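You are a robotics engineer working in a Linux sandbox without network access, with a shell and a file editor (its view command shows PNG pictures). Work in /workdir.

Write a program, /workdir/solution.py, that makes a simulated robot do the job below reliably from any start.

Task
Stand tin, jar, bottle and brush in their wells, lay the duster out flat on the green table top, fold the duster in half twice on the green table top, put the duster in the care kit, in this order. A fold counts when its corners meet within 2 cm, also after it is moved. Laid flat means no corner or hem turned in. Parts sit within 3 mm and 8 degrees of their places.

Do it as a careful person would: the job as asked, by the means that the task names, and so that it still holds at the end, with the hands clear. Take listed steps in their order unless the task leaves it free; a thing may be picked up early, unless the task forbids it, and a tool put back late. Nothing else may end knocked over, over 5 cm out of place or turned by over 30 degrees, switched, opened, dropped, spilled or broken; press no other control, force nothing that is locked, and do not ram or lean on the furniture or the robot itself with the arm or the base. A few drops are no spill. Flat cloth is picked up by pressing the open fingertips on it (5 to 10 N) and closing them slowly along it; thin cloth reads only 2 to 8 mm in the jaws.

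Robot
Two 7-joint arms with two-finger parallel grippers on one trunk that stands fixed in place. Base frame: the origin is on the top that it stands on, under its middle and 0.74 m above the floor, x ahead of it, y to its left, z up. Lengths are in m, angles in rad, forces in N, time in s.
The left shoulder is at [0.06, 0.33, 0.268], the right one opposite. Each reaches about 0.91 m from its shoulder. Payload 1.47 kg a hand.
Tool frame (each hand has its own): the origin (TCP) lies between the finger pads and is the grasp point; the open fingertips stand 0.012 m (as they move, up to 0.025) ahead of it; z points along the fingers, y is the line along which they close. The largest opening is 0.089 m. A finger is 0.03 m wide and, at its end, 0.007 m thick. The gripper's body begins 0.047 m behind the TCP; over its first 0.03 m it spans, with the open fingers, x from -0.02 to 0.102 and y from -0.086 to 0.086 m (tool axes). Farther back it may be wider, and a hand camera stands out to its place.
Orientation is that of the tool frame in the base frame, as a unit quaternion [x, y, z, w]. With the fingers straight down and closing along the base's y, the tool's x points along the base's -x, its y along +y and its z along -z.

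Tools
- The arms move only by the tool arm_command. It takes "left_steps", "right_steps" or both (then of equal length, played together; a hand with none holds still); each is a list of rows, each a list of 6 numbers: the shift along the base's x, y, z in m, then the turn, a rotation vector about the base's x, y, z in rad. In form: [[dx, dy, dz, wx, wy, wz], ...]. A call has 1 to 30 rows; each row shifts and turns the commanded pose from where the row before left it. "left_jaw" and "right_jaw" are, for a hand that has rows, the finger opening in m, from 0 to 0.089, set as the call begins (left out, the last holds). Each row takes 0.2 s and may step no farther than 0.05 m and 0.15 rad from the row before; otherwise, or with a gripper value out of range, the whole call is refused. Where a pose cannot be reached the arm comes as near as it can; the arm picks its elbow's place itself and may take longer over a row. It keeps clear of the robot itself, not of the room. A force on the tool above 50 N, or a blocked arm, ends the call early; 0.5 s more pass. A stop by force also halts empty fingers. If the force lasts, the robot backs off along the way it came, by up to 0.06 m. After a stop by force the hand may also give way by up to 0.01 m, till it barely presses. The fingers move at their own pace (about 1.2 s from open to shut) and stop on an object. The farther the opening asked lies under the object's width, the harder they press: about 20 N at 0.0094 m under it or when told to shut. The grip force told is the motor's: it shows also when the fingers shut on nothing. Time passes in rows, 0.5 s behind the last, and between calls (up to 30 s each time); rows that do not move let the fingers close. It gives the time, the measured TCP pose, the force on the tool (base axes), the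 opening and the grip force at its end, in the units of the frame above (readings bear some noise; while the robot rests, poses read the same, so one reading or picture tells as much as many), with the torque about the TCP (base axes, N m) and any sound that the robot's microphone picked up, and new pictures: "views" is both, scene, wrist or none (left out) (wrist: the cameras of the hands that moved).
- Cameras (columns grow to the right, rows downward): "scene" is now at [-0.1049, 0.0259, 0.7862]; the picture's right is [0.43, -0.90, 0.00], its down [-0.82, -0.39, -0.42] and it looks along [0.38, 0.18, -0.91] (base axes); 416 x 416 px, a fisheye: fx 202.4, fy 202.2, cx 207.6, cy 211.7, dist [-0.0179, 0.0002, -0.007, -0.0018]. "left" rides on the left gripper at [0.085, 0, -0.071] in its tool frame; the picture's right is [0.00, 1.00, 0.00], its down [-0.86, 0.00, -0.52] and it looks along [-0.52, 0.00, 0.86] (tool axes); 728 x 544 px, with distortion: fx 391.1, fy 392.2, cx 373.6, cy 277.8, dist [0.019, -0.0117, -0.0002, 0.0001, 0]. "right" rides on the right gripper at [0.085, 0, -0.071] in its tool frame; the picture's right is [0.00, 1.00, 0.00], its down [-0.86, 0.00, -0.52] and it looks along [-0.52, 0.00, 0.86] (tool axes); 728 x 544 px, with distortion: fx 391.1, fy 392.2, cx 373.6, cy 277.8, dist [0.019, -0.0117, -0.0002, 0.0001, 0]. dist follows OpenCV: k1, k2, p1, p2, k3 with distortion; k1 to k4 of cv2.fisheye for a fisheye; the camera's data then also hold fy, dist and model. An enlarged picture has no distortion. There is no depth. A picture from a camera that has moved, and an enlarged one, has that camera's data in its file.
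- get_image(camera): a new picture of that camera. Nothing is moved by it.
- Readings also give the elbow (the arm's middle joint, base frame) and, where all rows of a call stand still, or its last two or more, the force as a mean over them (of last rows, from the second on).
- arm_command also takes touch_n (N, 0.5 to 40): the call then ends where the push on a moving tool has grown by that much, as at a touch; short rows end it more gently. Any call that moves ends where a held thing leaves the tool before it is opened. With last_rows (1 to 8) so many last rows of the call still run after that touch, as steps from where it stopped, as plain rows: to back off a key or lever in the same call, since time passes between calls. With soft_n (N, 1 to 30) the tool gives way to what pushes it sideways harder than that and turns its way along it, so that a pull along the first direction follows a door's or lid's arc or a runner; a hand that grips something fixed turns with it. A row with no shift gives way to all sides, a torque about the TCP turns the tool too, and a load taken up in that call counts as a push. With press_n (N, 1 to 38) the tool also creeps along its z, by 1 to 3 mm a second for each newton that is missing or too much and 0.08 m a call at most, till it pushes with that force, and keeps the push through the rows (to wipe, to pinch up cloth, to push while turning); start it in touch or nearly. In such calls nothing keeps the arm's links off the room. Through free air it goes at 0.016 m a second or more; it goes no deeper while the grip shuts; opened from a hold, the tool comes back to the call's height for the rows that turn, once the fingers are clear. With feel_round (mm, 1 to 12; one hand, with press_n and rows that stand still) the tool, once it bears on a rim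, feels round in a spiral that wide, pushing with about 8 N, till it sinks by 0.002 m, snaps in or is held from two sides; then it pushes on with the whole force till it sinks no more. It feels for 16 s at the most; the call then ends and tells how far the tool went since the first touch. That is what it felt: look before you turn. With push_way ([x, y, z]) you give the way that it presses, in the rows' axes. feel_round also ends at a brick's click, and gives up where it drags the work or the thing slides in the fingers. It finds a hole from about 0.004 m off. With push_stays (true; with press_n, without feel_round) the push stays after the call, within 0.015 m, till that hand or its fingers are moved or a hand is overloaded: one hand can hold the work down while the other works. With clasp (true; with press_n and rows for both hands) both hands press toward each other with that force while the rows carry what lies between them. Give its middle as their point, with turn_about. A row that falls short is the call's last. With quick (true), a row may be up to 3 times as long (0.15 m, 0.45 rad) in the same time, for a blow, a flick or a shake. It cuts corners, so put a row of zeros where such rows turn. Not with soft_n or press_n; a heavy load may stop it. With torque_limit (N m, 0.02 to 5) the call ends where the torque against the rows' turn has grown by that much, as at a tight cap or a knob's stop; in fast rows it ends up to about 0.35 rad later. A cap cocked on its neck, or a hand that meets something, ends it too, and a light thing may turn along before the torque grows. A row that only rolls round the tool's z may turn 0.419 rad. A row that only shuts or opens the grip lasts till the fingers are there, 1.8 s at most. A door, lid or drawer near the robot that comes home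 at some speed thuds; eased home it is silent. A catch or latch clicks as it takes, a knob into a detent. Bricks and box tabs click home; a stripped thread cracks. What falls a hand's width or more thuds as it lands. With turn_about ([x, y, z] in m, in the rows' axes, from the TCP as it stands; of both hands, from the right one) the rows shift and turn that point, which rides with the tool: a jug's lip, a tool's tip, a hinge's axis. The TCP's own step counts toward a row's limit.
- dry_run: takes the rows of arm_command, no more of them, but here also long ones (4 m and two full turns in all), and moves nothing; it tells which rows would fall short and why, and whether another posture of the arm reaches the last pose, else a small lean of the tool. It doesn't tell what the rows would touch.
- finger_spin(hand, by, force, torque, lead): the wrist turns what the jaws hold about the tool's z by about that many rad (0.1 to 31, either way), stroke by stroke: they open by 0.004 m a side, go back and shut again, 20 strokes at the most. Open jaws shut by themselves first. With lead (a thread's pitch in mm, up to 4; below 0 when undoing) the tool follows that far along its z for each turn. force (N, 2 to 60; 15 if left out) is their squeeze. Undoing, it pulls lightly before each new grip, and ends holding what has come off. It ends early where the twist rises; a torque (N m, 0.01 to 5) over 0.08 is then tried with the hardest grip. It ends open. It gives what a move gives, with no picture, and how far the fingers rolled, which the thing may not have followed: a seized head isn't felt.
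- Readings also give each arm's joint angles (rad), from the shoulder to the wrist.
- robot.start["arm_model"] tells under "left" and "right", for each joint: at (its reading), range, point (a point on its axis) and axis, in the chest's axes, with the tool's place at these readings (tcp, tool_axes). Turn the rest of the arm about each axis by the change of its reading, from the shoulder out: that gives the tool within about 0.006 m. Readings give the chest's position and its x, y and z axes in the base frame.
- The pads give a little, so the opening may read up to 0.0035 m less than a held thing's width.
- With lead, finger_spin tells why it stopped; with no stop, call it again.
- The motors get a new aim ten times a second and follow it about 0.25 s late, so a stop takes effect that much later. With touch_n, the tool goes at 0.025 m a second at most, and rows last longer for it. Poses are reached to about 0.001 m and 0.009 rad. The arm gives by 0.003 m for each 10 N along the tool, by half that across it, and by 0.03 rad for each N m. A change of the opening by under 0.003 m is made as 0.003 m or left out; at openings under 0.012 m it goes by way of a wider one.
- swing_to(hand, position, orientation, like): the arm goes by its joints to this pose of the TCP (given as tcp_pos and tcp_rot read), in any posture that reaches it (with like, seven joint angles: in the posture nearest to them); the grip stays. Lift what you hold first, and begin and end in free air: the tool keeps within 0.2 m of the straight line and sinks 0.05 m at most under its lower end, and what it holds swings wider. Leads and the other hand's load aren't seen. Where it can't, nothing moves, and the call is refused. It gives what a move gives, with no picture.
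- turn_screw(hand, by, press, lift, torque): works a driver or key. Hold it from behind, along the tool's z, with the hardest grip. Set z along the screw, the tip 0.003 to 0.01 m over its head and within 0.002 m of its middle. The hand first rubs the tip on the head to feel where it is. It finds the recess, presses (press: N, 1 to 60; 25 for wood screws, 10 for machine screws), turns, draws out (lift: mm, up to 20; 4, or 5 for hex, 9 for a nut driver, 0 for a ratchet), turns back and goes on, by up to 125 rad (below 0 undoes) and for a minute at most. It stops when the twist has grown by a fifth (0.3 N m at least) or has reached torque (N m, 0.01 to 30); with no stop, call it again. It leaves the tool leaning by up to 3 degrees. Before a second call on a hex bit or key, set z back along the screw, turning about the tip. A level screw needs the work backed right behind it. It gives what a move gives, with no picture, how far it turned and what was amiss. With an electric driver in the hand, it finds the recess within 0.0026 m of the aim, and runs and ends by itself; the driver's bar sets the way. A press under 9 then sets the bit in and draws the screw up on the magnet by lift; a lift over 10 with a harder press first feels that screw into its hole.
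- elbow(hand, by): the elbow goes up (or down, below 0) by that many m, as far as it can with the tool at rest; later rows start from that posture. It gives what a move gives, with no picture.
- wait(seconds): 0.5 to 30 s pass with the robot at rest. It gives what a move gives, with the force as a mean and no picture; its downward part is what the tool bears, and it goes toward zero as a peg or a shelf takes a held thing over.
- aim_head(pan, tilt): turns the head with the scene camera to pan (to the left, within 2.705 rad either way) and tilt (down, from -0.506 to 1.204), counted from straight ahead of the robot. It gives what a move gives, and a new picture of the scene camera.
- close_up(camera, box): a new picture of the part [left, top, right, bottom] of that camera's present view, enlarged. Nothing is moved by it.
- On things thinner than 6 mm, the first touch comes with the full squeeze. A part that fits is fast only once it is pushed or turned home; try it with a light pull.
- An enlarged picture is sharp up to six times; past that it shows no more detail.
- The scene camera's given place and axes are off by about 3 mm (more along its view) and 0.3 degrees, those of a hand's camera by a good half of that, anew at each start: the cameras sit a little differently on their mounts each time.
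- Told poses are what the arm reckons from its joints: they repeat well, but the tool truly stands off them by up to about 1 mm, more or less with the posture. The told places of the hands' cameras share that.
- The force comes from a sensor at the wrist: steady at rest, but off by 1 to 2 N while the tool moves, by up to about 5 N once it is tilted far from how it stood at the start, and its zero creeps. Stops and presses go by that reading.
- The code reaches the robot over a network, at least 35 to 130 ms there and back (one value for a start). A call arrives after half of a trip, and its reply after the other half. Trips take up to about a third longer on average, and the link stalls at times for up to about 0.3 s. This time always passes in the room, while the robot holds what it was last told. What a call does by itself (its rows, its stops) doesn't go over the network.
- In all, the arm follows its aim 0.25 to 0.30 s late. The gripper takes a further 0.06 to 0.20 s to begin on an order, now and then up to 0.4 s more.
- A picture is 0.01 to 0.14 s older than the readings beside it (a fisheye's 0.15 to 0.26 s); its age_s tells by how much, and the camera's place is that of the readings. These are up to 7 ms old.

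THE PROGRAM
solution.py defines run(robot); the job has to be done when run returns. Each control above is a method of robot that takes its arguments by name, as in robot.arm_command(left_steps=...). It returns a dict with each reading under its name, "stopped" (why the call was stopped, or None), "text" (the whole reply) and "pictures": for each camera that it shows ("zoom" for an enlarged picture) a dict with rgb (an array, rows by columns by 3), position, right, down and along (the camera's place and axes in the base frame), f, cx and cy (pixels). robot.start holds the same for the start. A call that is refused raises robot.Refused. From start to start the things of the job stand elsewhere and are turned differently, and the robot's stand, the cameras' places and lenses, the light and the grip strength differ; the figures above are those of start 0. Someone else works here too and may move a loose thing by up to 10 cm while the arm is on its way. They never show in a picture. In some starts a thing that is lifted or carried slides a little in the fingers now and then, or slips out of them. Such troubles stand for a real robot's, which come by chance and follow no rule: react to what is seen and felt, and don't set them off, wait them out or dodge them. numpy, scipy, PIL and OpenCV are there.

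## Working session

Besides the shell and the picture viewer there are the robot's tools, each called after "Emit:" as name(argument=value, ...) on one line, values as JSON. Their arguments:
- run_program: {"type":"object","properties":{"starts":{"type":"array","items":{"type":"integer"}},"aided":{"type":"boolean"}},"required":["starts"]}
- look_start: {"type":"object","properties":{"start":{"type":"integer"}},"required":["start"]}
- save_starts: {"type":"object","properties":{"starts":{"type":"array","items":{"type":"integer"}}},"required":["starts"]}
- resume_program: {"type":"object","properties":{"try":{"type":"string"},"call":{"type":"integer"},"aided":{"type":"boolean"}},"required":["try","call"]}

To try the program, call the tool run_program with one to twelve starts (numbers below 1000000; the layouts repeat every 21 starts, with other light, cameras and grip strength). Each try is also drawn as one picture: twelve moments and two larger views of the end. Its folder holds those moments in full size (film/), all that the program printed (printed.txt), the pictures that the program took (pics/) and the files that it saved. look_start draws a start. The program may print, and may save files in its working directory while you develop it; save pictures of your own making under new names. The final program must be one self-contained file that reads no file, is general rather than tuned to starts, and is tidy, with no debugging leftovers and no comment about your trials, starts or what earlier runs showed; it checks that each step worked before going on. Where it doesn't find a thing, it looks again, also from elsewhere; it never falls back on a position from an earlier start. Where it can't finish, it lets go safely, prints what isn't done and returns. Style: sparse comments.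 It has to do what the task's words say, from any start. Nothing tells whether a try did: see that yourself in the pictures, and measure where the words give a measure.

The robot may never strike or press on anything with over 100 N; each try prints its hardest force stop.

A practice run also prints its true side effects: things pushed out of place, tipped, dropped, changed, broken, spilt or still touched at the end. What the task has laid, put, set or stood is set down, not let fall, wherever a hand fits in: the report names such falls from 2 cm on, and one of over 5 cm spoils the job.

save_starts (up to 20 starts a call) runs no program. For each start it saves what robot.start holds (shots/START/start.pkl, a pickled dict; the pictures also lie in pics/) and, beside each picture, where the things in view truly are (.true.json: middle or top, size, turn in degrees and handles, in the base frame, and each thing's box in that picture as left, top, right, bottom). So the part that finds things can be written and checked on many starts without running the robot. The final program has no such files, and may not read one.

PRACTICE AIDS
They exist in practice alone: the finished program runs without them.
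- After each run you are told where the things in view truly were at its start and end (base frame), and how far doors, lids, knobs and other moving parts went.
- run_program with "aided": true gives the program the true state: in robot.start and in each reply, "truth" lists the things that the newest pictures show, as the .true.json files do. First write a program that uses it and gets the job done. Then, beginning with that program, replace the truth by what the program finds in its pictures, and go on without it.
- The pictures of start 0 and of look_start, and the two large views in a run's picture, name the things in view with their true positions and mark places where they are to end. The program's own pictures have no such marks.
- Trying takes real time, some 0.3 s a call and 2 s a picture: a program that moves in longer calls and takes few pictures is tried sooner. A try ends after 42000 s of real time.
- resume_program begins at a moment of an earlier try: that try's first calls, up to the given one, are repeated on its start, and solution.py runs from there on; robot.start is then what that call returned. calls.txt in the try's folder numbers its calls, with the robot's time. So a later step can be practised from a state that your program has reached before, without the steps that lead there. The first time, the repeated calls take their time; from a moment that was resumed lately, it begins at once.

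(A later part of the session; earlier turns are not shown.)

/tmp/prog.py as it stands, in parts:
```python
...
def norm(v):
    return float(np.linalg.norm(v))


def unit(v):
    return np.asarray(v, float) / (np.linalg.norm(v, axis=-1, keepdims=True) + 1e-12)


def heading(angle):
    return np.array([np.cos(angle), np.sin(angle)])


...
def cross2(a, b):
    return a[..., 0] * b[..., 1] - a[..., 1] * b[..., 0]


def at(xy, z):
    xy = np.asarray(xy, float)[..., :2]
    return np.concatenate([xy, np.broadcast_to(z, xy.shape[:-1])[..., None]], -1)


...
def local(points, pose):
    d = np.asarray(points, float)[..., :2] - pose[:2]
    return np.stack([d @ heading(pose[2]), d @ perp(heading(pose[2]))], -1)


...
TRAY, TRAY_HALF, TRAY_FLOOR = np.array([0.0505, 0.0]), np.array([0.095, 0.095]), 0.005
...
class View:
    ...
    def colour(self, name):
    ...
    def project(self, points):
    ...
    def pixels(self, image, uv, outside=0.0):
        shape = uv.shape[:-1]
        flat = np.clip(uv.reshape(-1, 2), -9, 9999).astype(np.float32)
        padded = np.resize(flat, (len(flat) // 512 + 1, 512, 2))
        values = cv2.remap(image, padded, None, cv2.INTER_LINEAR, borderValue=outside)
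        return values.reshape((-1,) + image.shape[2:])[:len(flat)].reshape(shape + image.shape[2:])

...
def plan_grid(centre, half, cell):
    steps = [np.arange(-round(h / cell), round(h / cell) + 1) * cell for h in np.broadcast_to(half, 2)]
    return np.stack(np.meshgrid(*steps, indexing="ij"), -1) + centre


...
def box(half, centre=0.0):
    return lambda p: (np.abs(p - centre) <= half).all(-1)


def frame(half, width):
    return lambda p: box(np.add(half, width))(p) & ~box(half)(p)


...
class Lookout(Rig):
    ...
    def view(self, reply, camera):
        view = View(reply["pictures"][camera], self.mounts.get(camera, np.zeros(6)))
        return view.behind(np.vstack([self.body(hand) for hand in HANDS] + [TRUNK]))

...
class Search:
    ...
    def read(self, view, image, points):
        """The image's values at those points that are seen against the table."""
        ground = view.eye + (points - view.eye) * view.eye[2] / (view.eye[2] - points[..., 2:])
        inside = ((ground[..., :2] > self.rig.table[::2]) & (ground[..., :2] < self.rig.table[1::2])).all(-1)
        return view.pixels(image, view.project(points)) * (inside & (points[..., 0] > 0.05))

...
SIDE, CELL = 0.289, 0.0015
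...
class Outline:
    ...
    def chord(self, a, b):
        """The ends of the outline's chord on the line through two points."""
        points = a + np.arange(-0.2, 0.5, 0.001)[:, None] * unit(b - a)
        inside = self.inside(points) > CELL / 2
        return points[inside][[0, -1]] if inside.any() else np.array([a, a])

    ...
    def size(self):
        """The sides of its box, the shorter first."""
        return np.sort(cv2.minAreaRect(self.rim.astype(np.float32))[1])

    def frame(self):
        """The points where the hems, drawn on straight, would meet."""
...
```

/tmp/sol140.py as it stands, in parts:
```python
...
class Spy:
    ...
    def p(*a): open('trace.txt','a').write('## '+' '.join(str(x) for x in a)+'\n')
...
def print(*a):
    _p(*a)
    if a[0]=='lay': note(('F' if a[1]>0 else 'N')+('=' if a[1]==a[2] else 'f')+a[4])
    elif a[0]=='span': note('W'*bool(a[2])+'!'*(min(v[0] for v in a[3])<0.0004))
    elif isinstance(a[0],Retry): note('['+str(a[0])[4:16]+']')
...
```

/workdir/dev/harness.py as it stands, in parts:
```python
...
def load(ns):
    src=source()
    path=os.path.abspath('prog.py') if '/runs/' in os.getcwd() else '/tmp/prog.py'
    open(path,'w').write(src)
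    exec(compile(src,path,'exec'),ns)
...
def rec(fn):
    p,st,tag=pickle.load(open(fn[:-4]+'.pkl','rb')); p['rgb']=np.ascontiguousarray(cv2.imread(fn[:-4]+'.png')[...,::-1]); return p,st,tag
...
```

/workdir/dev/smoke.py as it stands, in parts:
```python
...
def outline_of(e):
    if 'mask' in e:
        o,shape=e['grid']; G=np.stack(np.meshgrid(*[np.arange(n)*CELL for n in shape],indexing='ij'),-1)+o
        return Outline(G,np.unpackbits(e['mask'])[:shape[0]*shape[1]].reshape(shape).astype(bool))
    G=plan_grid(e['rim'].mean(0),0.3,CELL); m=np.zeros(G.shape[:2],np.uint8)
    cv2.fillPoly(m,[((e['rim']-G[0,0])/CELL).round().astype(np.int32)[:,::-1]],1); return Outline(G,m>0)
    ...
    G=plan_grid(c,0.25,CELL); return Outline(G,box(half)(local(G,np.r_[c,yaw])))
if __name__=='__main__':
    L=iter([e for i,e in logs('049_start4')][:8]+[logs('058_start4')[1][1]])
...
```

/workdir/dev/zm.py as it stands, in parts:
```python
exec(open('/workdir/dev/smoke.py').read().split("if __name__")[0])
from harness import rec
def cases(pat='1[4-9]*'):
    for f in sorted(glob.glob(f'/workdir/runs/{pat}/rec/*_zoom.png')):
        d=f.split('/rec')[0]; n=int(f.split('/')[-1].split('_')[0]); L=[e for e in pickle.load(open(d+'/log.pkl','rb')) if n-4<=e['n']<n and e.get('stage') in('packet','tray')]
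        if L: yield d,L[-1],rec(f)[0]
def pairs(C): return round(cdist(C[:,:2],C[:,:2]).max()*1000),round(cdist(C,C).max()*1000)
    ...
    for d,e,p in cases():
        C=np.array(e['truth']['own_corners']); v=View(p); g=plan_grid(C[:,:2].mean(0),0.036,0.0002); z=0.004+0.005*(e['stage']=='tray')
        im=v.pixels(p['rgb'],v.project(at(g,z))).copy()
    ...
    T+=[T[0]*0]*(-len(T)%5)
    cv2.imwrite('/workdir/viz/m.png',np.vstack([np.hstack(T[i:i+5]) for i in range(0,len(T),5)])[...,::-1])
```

```bash
cd /workdir && cat > dev/sw.py <<'E'
exec(open('/workdir/dev/smoke.py').read().split("if __name__")[0])
mm=lambda v:str((np.array(v)*1000).round().astype(int).tolist()).replace(' ','')
seen=set()
for f in sorted(glob.glob('/workdir/runs/1[2-9]*/log.pkl')):
    L=pickle.load(open(f,'rb'))
    for k,e in enumerate(L):
        if not e.get('truth') or 'mask' not in e or not k: continue
        if not (0.45<e['area']/SIDE**2<0.56 and L[k-1]['area']/SIDE**2>0.9): continue
        C=np.array(e['truth']['own_corners']); D=cdist(C,C); pr=min(([(0,1),(2,3)],[(0,3),(1,2)]),key=lambda p:max(D[a] for a in p))
        if max(D[a] for a in pr)>0.045: continue
        B=np.array(L[k-1]['truth']['own_corners']); pr=sorted([sorted(p,key=lambda i:-B[i,0]) for p in pr],key=lambda p:-C[p[0],1])
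        o=outline_of(e); fr=o.frame(); fr=np.roll(fr,-(fr@heading(-np.pi/4)).argmax(),0); a,b,c,d=fr
        w=[norm(np.diff(o.chord(b+t*(a-b),c+t*(d-c)),axis=0)) for t in (0.04,0.12,0.25,0.5,0.75,0.88,0.96)]
        print(f.split('/')[3],mm([C[a]-C[b] for a,b in pr]),'frame',mm([norm(b-c),norm(a-d)]),'w',mm(w),'size',mm(o.size()))
E
python dev/sw.py
```

```text
124_start148 [[13,15,0],[-1,38,18]] frame [146,142] w [136,147,145,146,141,145,134] size [153,308]
124_start149 [[7,12,0],[-4,21,4]] frame [146,144] w [141,146,145,146,147,145,144] size [150,301]
124_start152 [[13,5,14],[1,-2,0]] frame [147,142] w [146,147,147,147,145,145,146] size [149,304]
124_start153 [[20,-1,18],[0,15,2]] frame [149,153] w [126,145,149,146,143,147,147] size [151,311]
124_start154 [[3,3,12],[16,10,6]] frame [144,146] w [143,144,145,145,144,145,145] size [147,301]
124_start154 [[6,4,1],[20,10,6]] frame [145,139] w [144,144,145,145,143,142,140] size [148,299]
124_start156 [[14,-6,11],[21,12,11]] frame [147,144] w [144,147,148,145,146,143,141] size [148,301]
124_start156 [[4,-5,9],[17,0,-9]] frame [144,150] w [145,145,147,148,149,149,148] size [150,304]
124_start161 [[5,4,7],[2,-1,2]] frame [138,147] w [143,140,146,148,146,147,145] size [149,300]
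124_start162 [[18,-15,10],[3,0,0]] frame [145,143] w [145,149,153,154,147,145,145] size [156,295]
124_start162 [[10,-14,10],[9,7,4]] frame [143,142] w [143,145,151,151,150,146,145] size [152,301]
124_start163 [[-1,-16,2],[11,-1,3]] frame [144,149] w [142,144,145,146,146,146,146] size [149,301]
124_start165 [[-14,-7,5],[5,1,3]] frame [145,152] w [143,143,144,132,142,143,143] size [146,293]
124_start167 [[2,3,0],[8,4,7]] frame [146,140] w [148,146,146,145,143,143,145] size [149,302]
124_start167 [[4,-14,0],[22,5,18]] frame [145,145] w [146,145,145,146,148,145,145] size [148,302]
124_start167 [[5,2,-3],[28,11,8]] frame [132,146] w [130,135,137,143,144,146,145] size [145,304]
130_start149 [[-1,7,2],[5,1,8]] frame [144,143] w [147,146,147,149,146,145,146] size [150,300]
135_start167 [[3,6,0],[7,3,8]] frame [147,144] w [146,146,146,146,145,143,145] size [148,300]
137_start167 [[0,6,0],[3,3,4]] frame [147,145] w [144,146,146,146,145,145,145] size [148,300]
138_start149 [[-2,5,1],[4,3,8]] frame [144,143] w [147,146,146,147,147,145,145] size [151,300]
140_start168 [[23,5,2],[-6,-2,5]] frame [137,147] w [149,144,140,143,146,146,147] size [153,297]
140_start169 [[3,1,1],[6,-4,-5]] frame [144,141] w [146,146,144,146,145,141,143] size [148,304]
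140_start171 [[0,7,6],[11,4,7]] frame [143,140] w [145,144,143,143,143,142,141] size [148,303]
140_start171 [[-1,1,1],[7,-1,2]] frame [146,147] w [146,146,146,148,148,147,147] size [149,299]
140_start173 [[-1,-7,15],[0,-2,2]] frame [132,145] w [113,130,141,146,148,145,146] size [147,301]
140_start174 [[-14,-2,-3],[25,-3,16]] frame [146,143] w [146,147,149,149,146,144,139] size [153,306]
140_start174 [[8,8,7],[11,10,13]] frame [142,141] w [143,143,146,146,144,142,142] size [149,301]
140_start175 [[-1,-6,3],[18,1,10]] frame [141,146] w [140,143,144,148,148,148,147] size [149,301]
140_start177 [[12,-1,3],[0,3,1]] frame [145,146] w [147,147,148,149,146,146,145] size [150,304]
140_start178 [[9,-1,6],[3,-6,3]] frame [147,146] w [146,146,146,146,146,146,146] size [150,300]
```

```bash
cd /workdir && cat > dev/sm.py <<'E'
exec(open('/workdir/dev/smoke.py').read().split("if __name__")[0])
from harness import rec
mm=lambda v:str((np.array(v)*1000).round().astype(int).tolist()).replace(' ','')
T=[]
for f in sorted(glob.glob('/workdir/runs/'+sys.argv[1]+'*/log.pkl')):
    L=pickle.load(open(f,'rb'))
    for k,e in enumerate(L):
        if e.get('stage')=='flat': fl=e
        if e.get('stage')!='strip': continue
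        C=np.array(e['truth']['own_corners']); D=cdist(C,C); pr=min(([(0,1),(2,3)],[(0,3),(1,2)]),key=lambda p:max(D[a] for a in p))
        if max(D[a] for a in pr)>0.045: continue
        B=np.array(L[k-1]['truth']['own_corners']); pr=sorted([sorted(p,key=lambda i:-B[i,0]) for p in pr],key=lambda p:-C[p[0],1]); col=[]
        for x,half in ((fl,0.16),(L[k-1],0.06),(e,0.09)):
            p,st,_=rec(f[:-7]+x['pic']); v=View(p); c=outline_of(x).centre+[0.11*(half==0.06),0]; g=plan_grid(c,[half,0.165],0.0009)
            im=v.pixels(p['rgb'],v.project(at(g,0.003))).copy(); col.append(im[::-1,::-1])
        im=np.ascontiguousarray(np.vstack(col)); cv2.putText(im,f[-11:-8]+mm([C[a]-C[b] for a,b in pr]),(3,im.shape[0]-120),0,0.5,(0,0,0),1); T.append(im)
T+=[T[0]*0]*(-len(T)%5)
cv2.imwrite('/workdir/viz/m.png',np.vstack([np.hstack(T[i:i+5]) for i in range(0,len(T),5)])[...,::-1])
E
python dev/sm.py 140
```

```text
(no output)
```

View /workdir/viz/m.png

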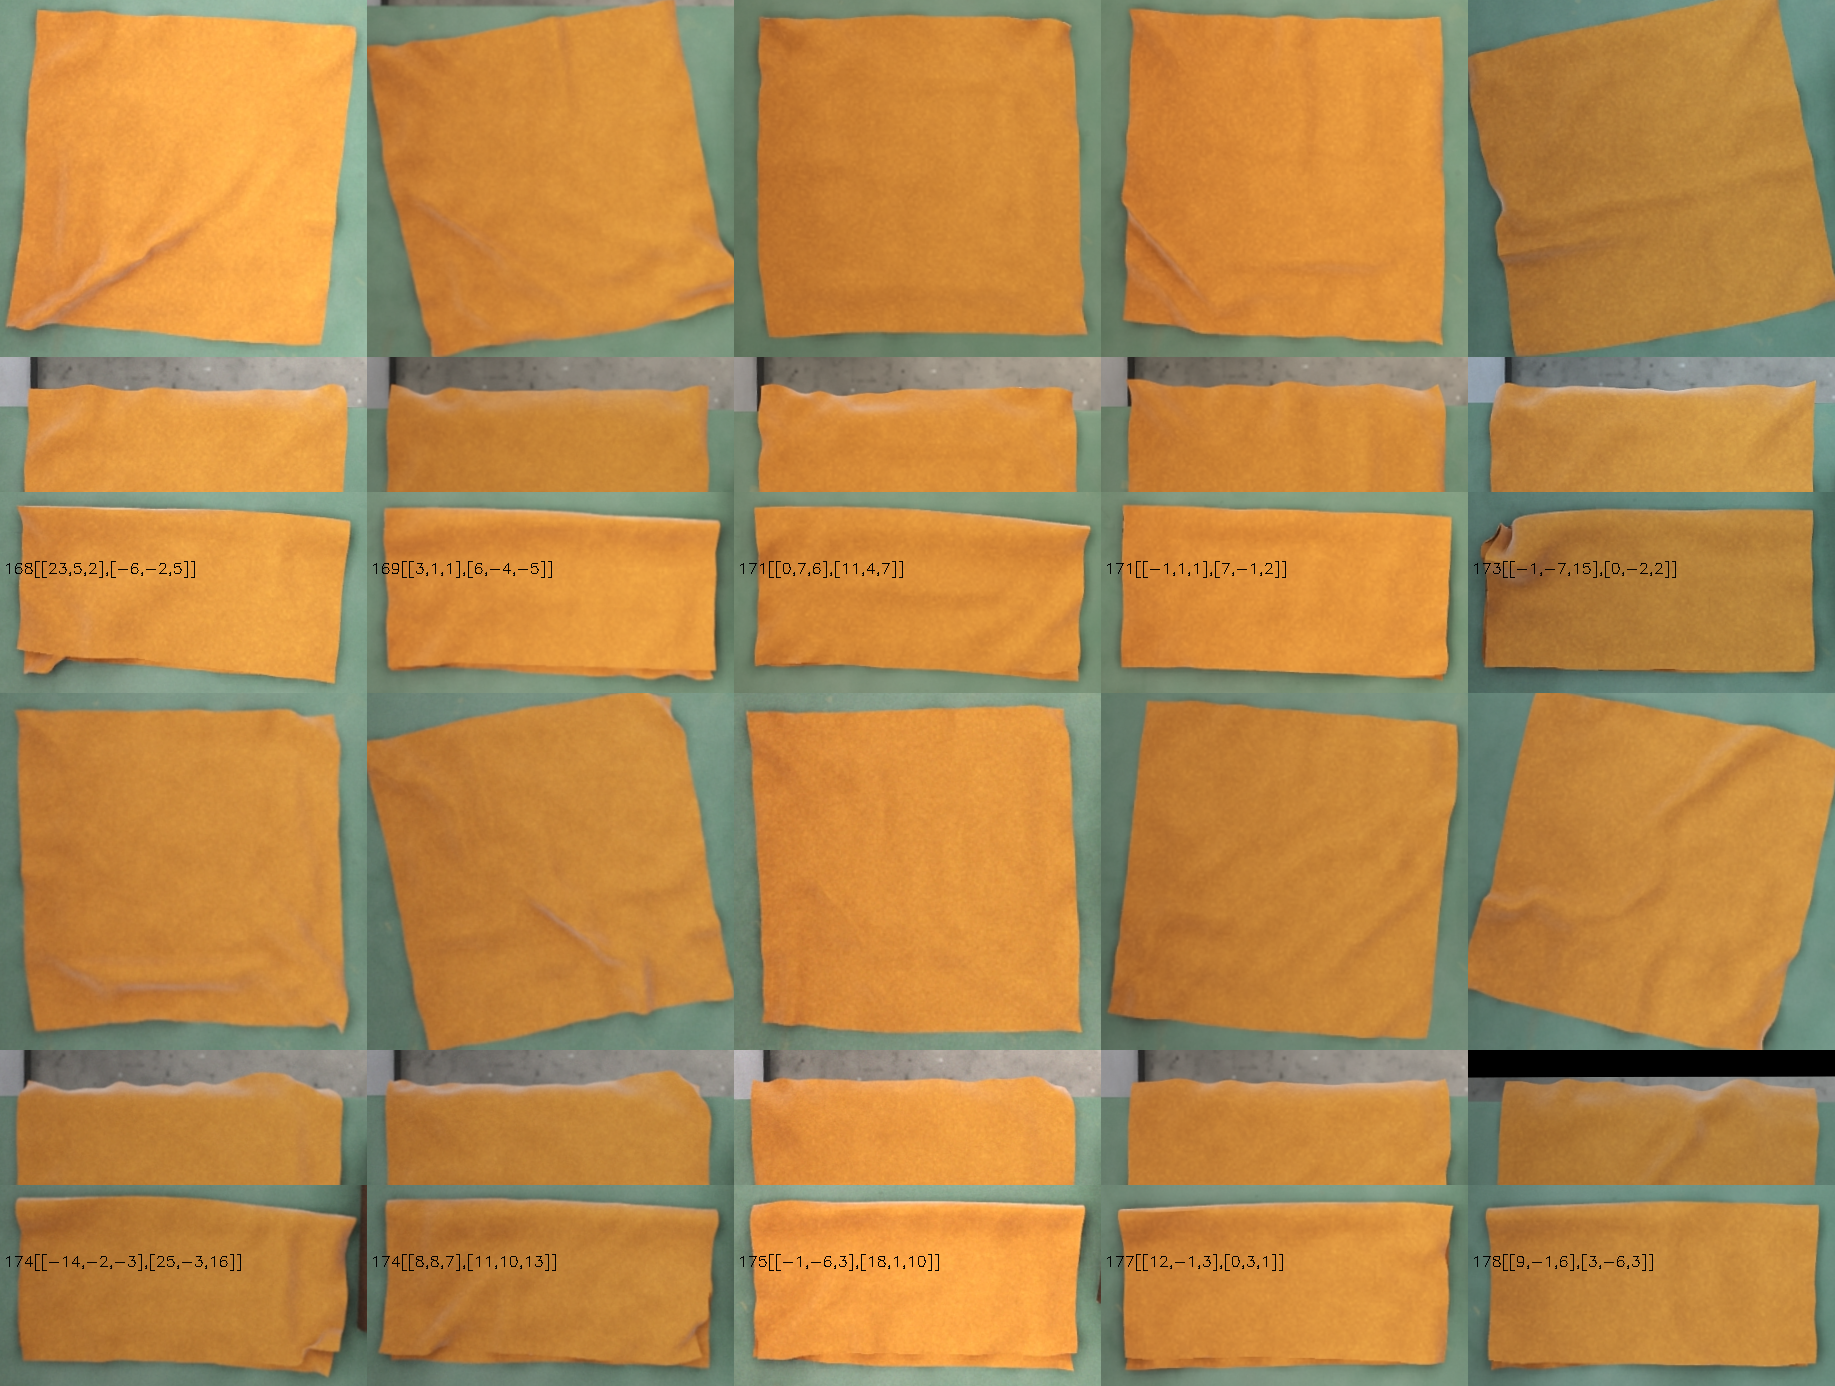

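```bash
cd /workdir && cat > dev/se.py <<'E'
exec(open('/workdir/dev/smoke.py').read().split("if __name__")[0])
from harness import rec
mm=lambda v:str((np.array(v)*1000).round().astype(int).tolist()).replace(' ','')
T=[]
for f in sorted(glob.glob('/workdir/runs/1[2-9]*/log.pkl')):
    L=pickle.load(open(f,'rb'))
    for k,e in enumerate(L):
        if not e.get('truth') or 'mask' not in e or not k: continue
        if not (0.45<e['area']/SIDE**2<0.56 and L[k-1]['area']/SIDE**2>0.9): continue
        C=np.array(e['truth']['own_corners']); D=cdist(C,C); pr=min(([(0,1),(2,3)],[(0,3),(1,2)]),key=lambda p:max(D[a] for a in p))
        if max(D[a] for a in pr)>0.045: continue
        B=np.array(L[k-1]['truth']['own_corners']); pr=sorted([sorted(p,key=lambda i:-B[i,0]) for p in pr],key=lambda p:-C[p[0],1])
        o=outline_of(e); fr=o.frame(); fr=np.roll(fr,-(fr@heading(-np.pi/4)).argmax(),0); a,b,c,d=fr
        p,st,_=rec(f[:-7]+e['pic']); v=View(p); s=f.split('/')[3]
        for (i,j),near,far,oth in zip(pr,(c,d),(b,a),(d,c)):
            way,acr=unit(far-near),unit(oth-near); close=o.rim[np.abs((o.rim-near)@acr)<0.02]; tip=((close-near)@way).min()
            xs=np.arange(0,0.045,0.0005); P=near+(tip+xs)[:,None,None]*way+np.arange(0.008,0.03,0.0005)[:,None]*acr
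            uv=v.project(at(P,0.003)); g=np.log(v.pixels(v.grey,uv)); ok=ndimage.minimum_filter(v.pixels(v.colour('orange'),uv),9)>0.5
            sl=ndimage.gaussian_filter(g,(1.5,3),order=(1,0))-ndimage.gaussian_filter(g,(5,3),order=(1,0)); sl=ndimage.maximum_filter1d(sl*ok,5,axis=0)
            pf=np.median(sl,1); s+=f'  {mm(C[i]-C[j]):14s} x{xs[pf.argmax()]*1000:4.0f} s{pf.max()*1000:4.0f} far{pf[xs>0.016].max()*1000:4.0f}'
        print(s)
E
python dev/se.py
```

```text
124_start148  [13,15,0]      x   9 s  27 far   3  [-1,38,18]     x   9 s  10 far   3
124_start149  [7,12,0]       x   6 s  25 far   4  [-4,21,4]      x   9 s   4 far   3
124_start152  [13,5,14]      x  11 s  26 far   3  [1,-2,0]       x  10 s  16 far   3
124_start153  [20,-1,18]     x  36 s  10 far  10  [0,15,2]       x   5 s   3 far   2
124_start154  [3,3,12]       x  34 s   3 far   3  [16,10,6]      x  20 s   4 far   4
124_start154  [6,4,1]        x   3 s  38 far   5  [20,10,6]      x   8 s  47 far   4
124_start156  [14,-6,11]     x  20 s   6 far   6  [21,12,11]     x  17 s  13 far  13
124_start156  [4,-5,9]       x   4 s   7 far   3  [17,0,-9]      x  14 s  18 far   9
124_start161  [5,4,7]        x   2 s   7 far   3  [2,-1,2]       x   0 s  25 far   3
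124_start162  [18,-15,10]    x  14 s  22 far  22  [3,0,0]        x  11 s  22 far   4
124_start162  [10,-14,10]    x  11 s   7 far   6  [9,7,4]        x   9 s  11 far   5
124_start163  [-1,-16,2]     x  40 s   4 far   4  [11,-1,3]      x  12 s  26 far   2
124_start165  [-14,-7,5]     x  35 s   4 far   4  [5,1,3]        x  32 s   4 far   4
124_start167  [2,3,0]        x   3 s  22 far   3  [8,4,7]        x   5 s  20 far   4
124_start167  [4,-14,0]      x   6 s   6 far   4  [22,5,18]      x  14 s  17 far   2
124_start167  [5,2,-3]       x   7 s  80 far   3  [28,11,8]      x  12 s  20 far   3
130_start149  [-1,7,2]       x   0 s   7 far   4  [5,1,8]        x   3 s  18 far   3
135_start167  [3,6,0]        x   2 s   6 far   4  [7,3,8]        x   2 s  28 far   4
137_start167  [0,6,0]        x  40 s   4 far   4  [3,3,4]        x   0 s  19 far   3
138_start149  [-2,5,1]       x  42 s   5 far   5  [4,3,8]        x   2 s  17 far   3
140_start168  [23,5,2]       x  20 s  43 far  43  [-6,-2,5]      x  26 s   3 far   3
140_start169  [3,1,1]        x   5 s  35 far   4  [6,-4,-5]      x   8 s  21 far   2
140_start171  [0,7,6]        x   5 s   5 far   3  [11,4,7]       x   8 s  19 far   3
140_start171  [-1,1,1]       x  23 s   3 far   3  [7,-1,2]       x   4 s  14 far   3
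140_start173  [-1,-7,15]     x  24 s   5 far   5  [0,-2,2]       x  34 s   5 far   5
140_start174  [-14,-2,-3]    x  16 s   4 far   4  [25,-3,16]     x  24 s  45 far  45
140_start174  [8,8,7]        x   6 s  31 far   4  [11,10,13]     x   8 s  18 far   3
140_start175  [-1,-6,3]      x  30 s   5 far   5  [18,1,10]      x  14 s  25 far   3
140_start177  [12,-1,3]      x  12 s  40 far   3  [0,3,1]        x  38 s   4 far   4
140_start178  [9,-1,6]       x   7 s  30 far   5  [3,-6,3]       x  29 s   2 far   2
```

```bash
cd /workdir && cat > dev/se2.py <<'E'
exec(open('/workdir/dev/smoke.py').read().split("if __name__")[0])
from harness import rec
mm=lambda v:str((np.array(v)*1000).round().astype(int).tolist()).replace(' ','')
def stagger(view, outline, corner, way, across, z):
    rim = outline.rim - corner
    xs, ys = np.arange(0, 0.036, 0.0005), np.arange(-0.015, 0.03, 0.0005)
    tip = corner + (rim[np.abs(rim @ across) < 0.02] @ way).min() * way
    uv = view.project(at(tip + xs[:, None, None] * way + ys[:, None] * across, z))
    cloth, shade = view.pixels(view.colour("orange"), uv), np.log(view.pixels(view.grey, uv, 1.0))
    slope = ndimage.gaussian_filter(shade, (1.5, 3), (1, 0)) - ndimage.gaussian_filter(shade, (5, 3), (1, 0))
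    slope = ndimage.maximum_filter1d(slope * (ndimage.minimum_filter(cloth, 9) > 0.5), 5, 0)
    inner = np.median(slope[:, ys > 0.008], 1)
    jump = ndimage.gaussian_filter1d(cloth.sum(1), 1.5, order=1) - np.maximum(ndimage.median_filter(np.gradient(cloth.sum(1)), 21),0)
    def last(v,t):
        i=np.flatnonzero((v>t)&(v>=ndimage.maximum_filter1d(v,7)))
        return (round(xs[i[-1]]*1000),round(float(v[i[-1]]/t),1)) if len(i) else (0,0)
    return last(inner,0.012),last(jump,0.45)
for f in sorted(glob.glob('/workdir/runs/1[2-9]*/log.pkl')):
    L=pickle.load(open(f,'rb'))
    for k,e in enumerate(L):
        if not e.get('truth') or 'mask' not in e or not k: continue
        C=np.array(e['truth']['own_corners']); D=cdist(C,C)
        if D.max()>0.045 or not 0.22<e['area']/SIDE**2<0.32: continue
        o=outline_of(e); tray=box(TRAY_HALF,TRAY)(local(o.centre,e['kit'])); pt=box(TRAY_HALF,TRAY)(local(outline_of(L[k-1]).centre,e['kit']))
        if not (tray and not pt or L[k-1]['area']/SIDE**2>0.42): continue
        p,st,_=rec(f[:-7]+e['pic']); v=View(p); fr=o.frame(); fr=np.roll(fr,-cdist(fr,C[:,:2]).mean(1).argmin(),0); s=''
        for i in range(4):
            w=unit([fr[(i+1)%4]-fr[i],fr[i-1]-fr[i]]); r=[stagger(v,o,fr[i],*w[::d],0.003+0.005*tray) for d in (1,-1)]
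            s+=' |'+' '.join(f'{t}{x}:{q}' for a in r for t,(x,q) in zip('ij',a) if x>(5 if i==0 else 12))
        print(f.split('/')[3][:3],f[-11:-8],'tray' if tray else 'pack',round(cdist(C[:,:2],C[:,:2]).max()*1000),round(D.max()*1000),mm(o.size()-0.1435),s)
E
python dev/se2.py
```

```text
121 130 pack 11 14 [5,8]  |i8:1.6 i8:1.7 | | |
124 149 pack 20 21 [10,11]  |i9:1.6 j13:1.1 i6:6.4 j12:5.1 | | |
124 149 tray 19 19 [-4,9]  |j6:3.5 | | |j18:3.3
124 154 pack 29 32 [6,15]  |i10:5.6 j8:8.9 j8:4.4 | | |j24:2.0
124 156 pack 25 26 [6,15]  |i6:1.9 j10:7.2 | | |
124 161 pack 26 29 [8,12]  |j28:11.3 j14:1.6 | | |i16:2.4
124 161 tray 32 32 [14,14]  |i28:2.4 j20:8.3 j22:1.2 | | |
124 162 pack 29 29 [13,16]  |i16:1.2 | |j21:1.8 |i20:3.2
124 163 pack 15 20 [9,12]  |i17:3.4 | | |i14:2.5
124 163 tray 18 20 [2,17]  |i24:1.2 i12:3.5 | | |i22:1.4 j18:11.0
124 165 pack 16 16 [3,9]  |i7:1.9 j18:1.8 |j16:1.8 | |
124 167 pack 31 38 [7,18]  | | | |
130 149 pack 12 15 [6,12]  | | | |
135 167 pack 13 17 [1,12]  |j8:2.3 | | |
137 167 pack 6 6 [8,10]  | | | |
137 167 tray 19 19 [2,11]  |j7:4.4 j35:1.2 | | |j18:4.0
138 149 pack 16 17 [7,11]  |j18:2.2 | | |
140 168 pack 25 25 [10,14]  | | | |j16:12.1
140 171 pack 18 21 [11,12]  |j30:1.3 j12:1.0 | | |j18:7.2
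140 171 tray 26 26 [4,11]  | | | |
140 171 pack 6 9 [11,11]  | | | |j15:3.7
140 171 tray 10 16 [-4,7]  |i12:3.5 j7:2.0 |j18:4.1 | |j13:3.1
140 174 pack 15 20 [8,8]  | | | |
140 174 tray 16 17 [9,10]  |i18:12.7 j17:7.8 j10:6.8 | | |j18:21.0
140 175 pack 29 29 [13,17]  |j10:6.4 j18:5.3 | | |j32:3.6
140 177 pack 12 15 [6,9]  |j12:1.2 | | |
140 177 tray 9 10 [7,7]  | | | |j20:2.0
140 178 pack 8 9 [7,9]  | | | |
140 178 tray 14 14 [5,10]  |i8:2.3 j7:3.5 |j18:13.2 | |
```

```bash
cd /workdir && cat > dev/zs.py <<'E'
exec(open('/workdir/dev/zm.py').read().split("\nif __name__")[0])
def largest(mask):
    labels = ndimage.label(mask)[0]
    return labels == 1 + np.bincount(labels.ravel(), minlength=2)[1:].argmax()
def layer_corners(view, point, out, dbg):
    grid = plan_grid(point[:2] - 0.008 * out, 0.03, 0.0002)
    uv = view.project(at(grid, point[2]))
    seen = view.pixels(view.clear, uv) > 0.99
    cloth = ndimage.binary_fill_holes(largest(ndimage.binary_opening(view.pixels(view.colour("orange"), uv) > 0.5)))
    rim = max(cv2.findContours(cloth.astype(np.uint8), cv2.RETR_EXTERNAL, cv2.CHAIN_APPROX_NONE)[0], key=len)[:, 0, ::-1]
    a, b = rim - np.roll(rim, 9, 0), np.roll(rim, -9, 0) - rim
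    bend = np.arctan2(cross2(a, b), (a * b).sum(1)) * ndimage.binary_erosion(seen, iterations=10)[tuple(rim.T)]
    tips = grid[tuple(rim[(bend > 0.85) & (bend == ndimage.maximum_filter1d(bend, 15, mode="wrap"))].T)]
    slope = ndimage.gaussian_gradient_magnitude(np.log(view.pixels(view.rgb[..., 1].copy(), uv, 1.0)), 1.5)
    slope -= ndimage.grey_opening(slope, 9)
    plain = ndimage.distance_transform_edt(cloth & (slope < 0.004)) > 10
    top = grid[largest(plain)]
    dbg+= [grid,cloth,plain,slope]
    return np.vstack([tips, top[(top @ out).argmax()] + 0.0035 * out])
T=[]
for d,e,p in cases():
    C=np.array(e['truth']['own_corners']); v=View(p); v0=View(rec(d+'/'+e['pic'])[0]); z=0.006+0.005*(e['stage']=='tray'); o=outline_of(e); fr=o.frame(); c=fr[cdist(fr,C[:,:2]).mean(1).argmin()]
    p2=dict(p); v=View(p); v.rgb=(p['rgb'].astype(np.float32)+1)*v0.gain; r,g,b=cv2.split(cv2.GaussianBlur(v.rgb,(0,0),0.7)); v.tones=np.log(r/g),np.log(b/g),(r+g+b)/3
    dbg=[]; tips=layer_corners(v,at(c,z),unit(c-o.centre),dbg); g,cloth,plain,slope=dbg
    im=v.pixels(p['rgb'],v.project(at(g,z))).copy(); im[~cloth]//=2; im[cloth&(slope>0.004)]=(255,255,255)
    for q in tips: cv2.circle(im,tuple(((q-g[0,0])/0.0002)[::-1].round().astype(int).tolist()),4,(0,0,255),2)
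    im=np.ascontiguousarray(im[::-1,::-1]); cv2.putText(im,f"{d[-3:]} {e['stage']} {pairs(C)} {cdist(tips,tips).max()*1000:.0f}",(3,14),0,0.5,(0,255,255),1); T.append(im)
T+=[T[0]*0]*(-len(T)%6)
cv2.imwrite('/workdir/viz/m.png',np.vstack([np.hstack(T[i:i+6]) for i in range(0,len(T),6)])[...,::-1])
E
python dev/zs.py
```

```text
(no output)
```

View /workdir/viz/m.png

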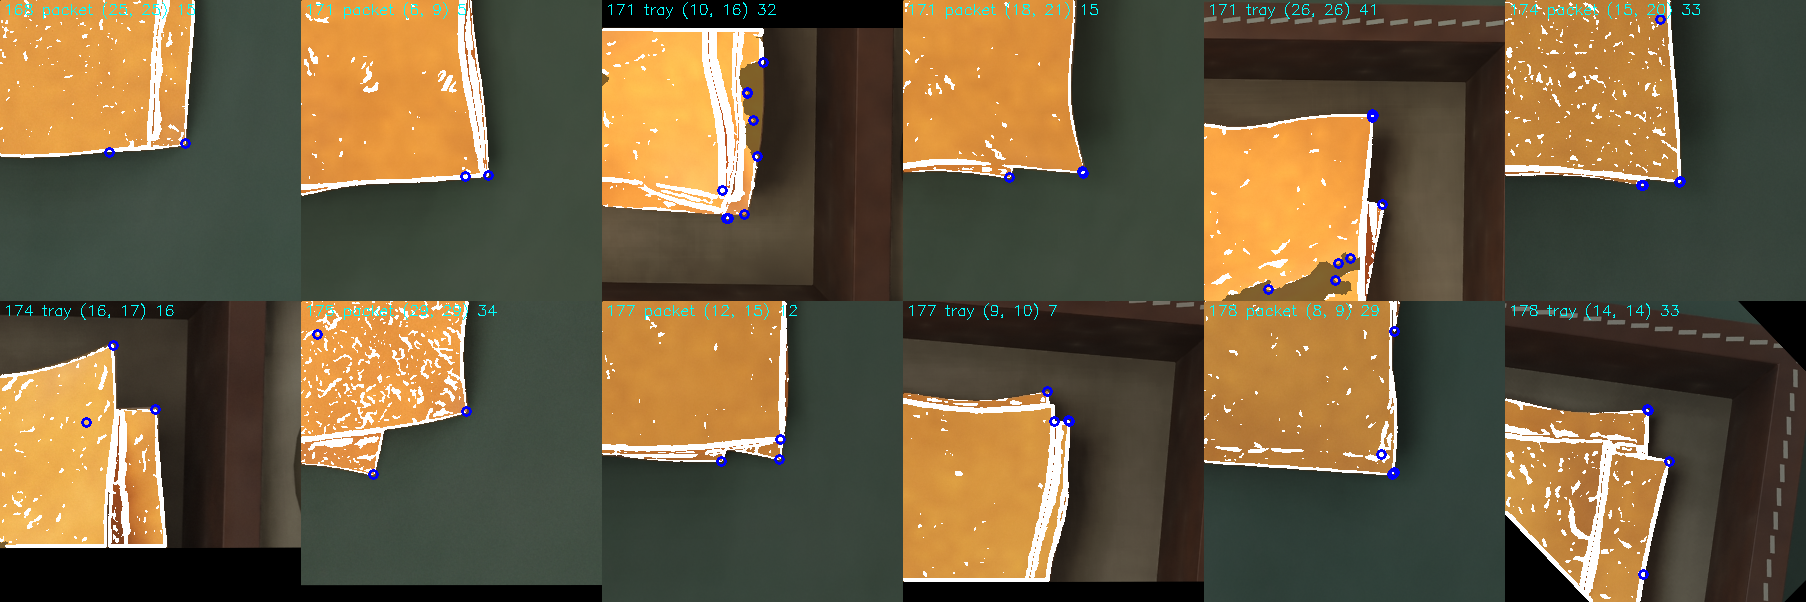

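```bash
cd /workdir && python - <<'E'
s=open('dev/zs.py').read()
a=s.index('def layer_corners'); b=s.index('T=[]')
s=s[:a]+'''COLOURS['duster']=((0.10, 1.50), (-2.50, -0.52), (30, 330))
def layer_corners(view, point, out, dbg):
    grid = plan_grid(point[:2] - 0.008 * out, 0.03, 0.0002)
    uv = view.project(at(grid, point[2]))
    seen = ndimage.binary_erosion(view.pixels(view.clear, uv) > 0.99, iterations=12)
    cloth = ndimage.binary_fill_holes(largest(ndimage.gaussian_filter(view.pixels(view.colour("duster"), uv), 1.5) > 0.5))
    rim = max(cv2.findContours(cloth.astype(np.uint8), cv2.RETR_EXTERNAL, cv2.CHAIN_APPROX_NONE)[0], key=len)[:, 0, ::-1]
    a, b = rim - np.roll(rim, 10, 0), np.roll(rim, -10, 0) - rim
    bend = np.arctan2(cross2(a, b), (a * b).sum(1)) * seen[tuple(rim.T)]
    tips = grid[tuple(rim[(bend > 0.85) & (bend == ndimage.maximum_filter1d(bend, 15, mode="wrap"))].T)]
    slope = ndimage.gaussian_gradient_magnitude(np.log(view.pixels(view.grey, uv, 1.0)), 2.0)
    slope -= ndimage.grey_opening(slope, 13)
    thr=max(0.003,4*np.median(slope[cloth]))
    hems = largest((slope > thr) | ~cloth)
    plain = ndimage.distance_transform_edt(~hems) > 12
    top = grid[largest(plain)]
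    dbg+= [grid,cloth,plain,hems*1.0]
    return np.vstack([tips, top[(top @ out).argmax()] + 0.005 * out])
'''+s[b:]
open('dev/zs.py','w').write(s)
E
python dev/zs.py
```

```text
(no output)
```

View /workdir/viz/m.png

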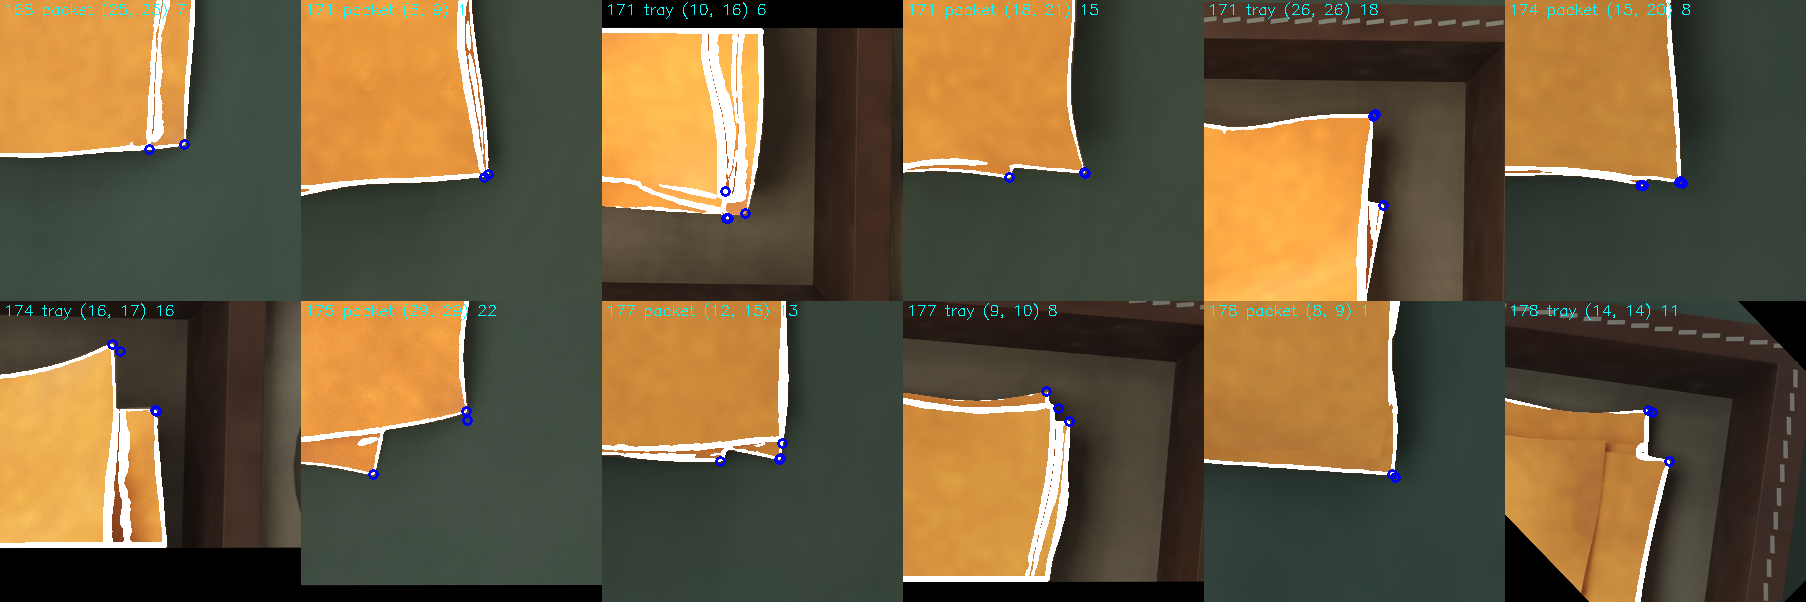

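```bash
cd /workdir && cat > dev/pm.py <<'E'
exec(open('/workdir/dev/zm.py').read().split("\nif __name__")[0])
T=[]
for d,e,_ in cases():
    p=rec(d+'/'+e['pic'])[0]; C=np.array(e['truth']['own_corners']); v=View(p); g=plan_grid(outline_of(e).centre,0.1,0.00055)
    im=v.pixels(p['rgb'],v.project(at(g,0.005))).copy()
    im=np.ascontiguousarray(im[::-1,::-1]); cv2.putText(im,f"{d[-3:]} {e['stage']} {pairs(C)}",(3,14),0,0.5,(255,255,255),1); T.append(im)
T+=[T[0]*0]*(-len(T)%5)
cv2.imwrite('/workdir/viz/m.png',np.vstack([np.hstack(T[i:i+5]) for i in range(0,len(T),5)])[...,::-1])
E
python dev/pm.py
```

```text
(no output)
```

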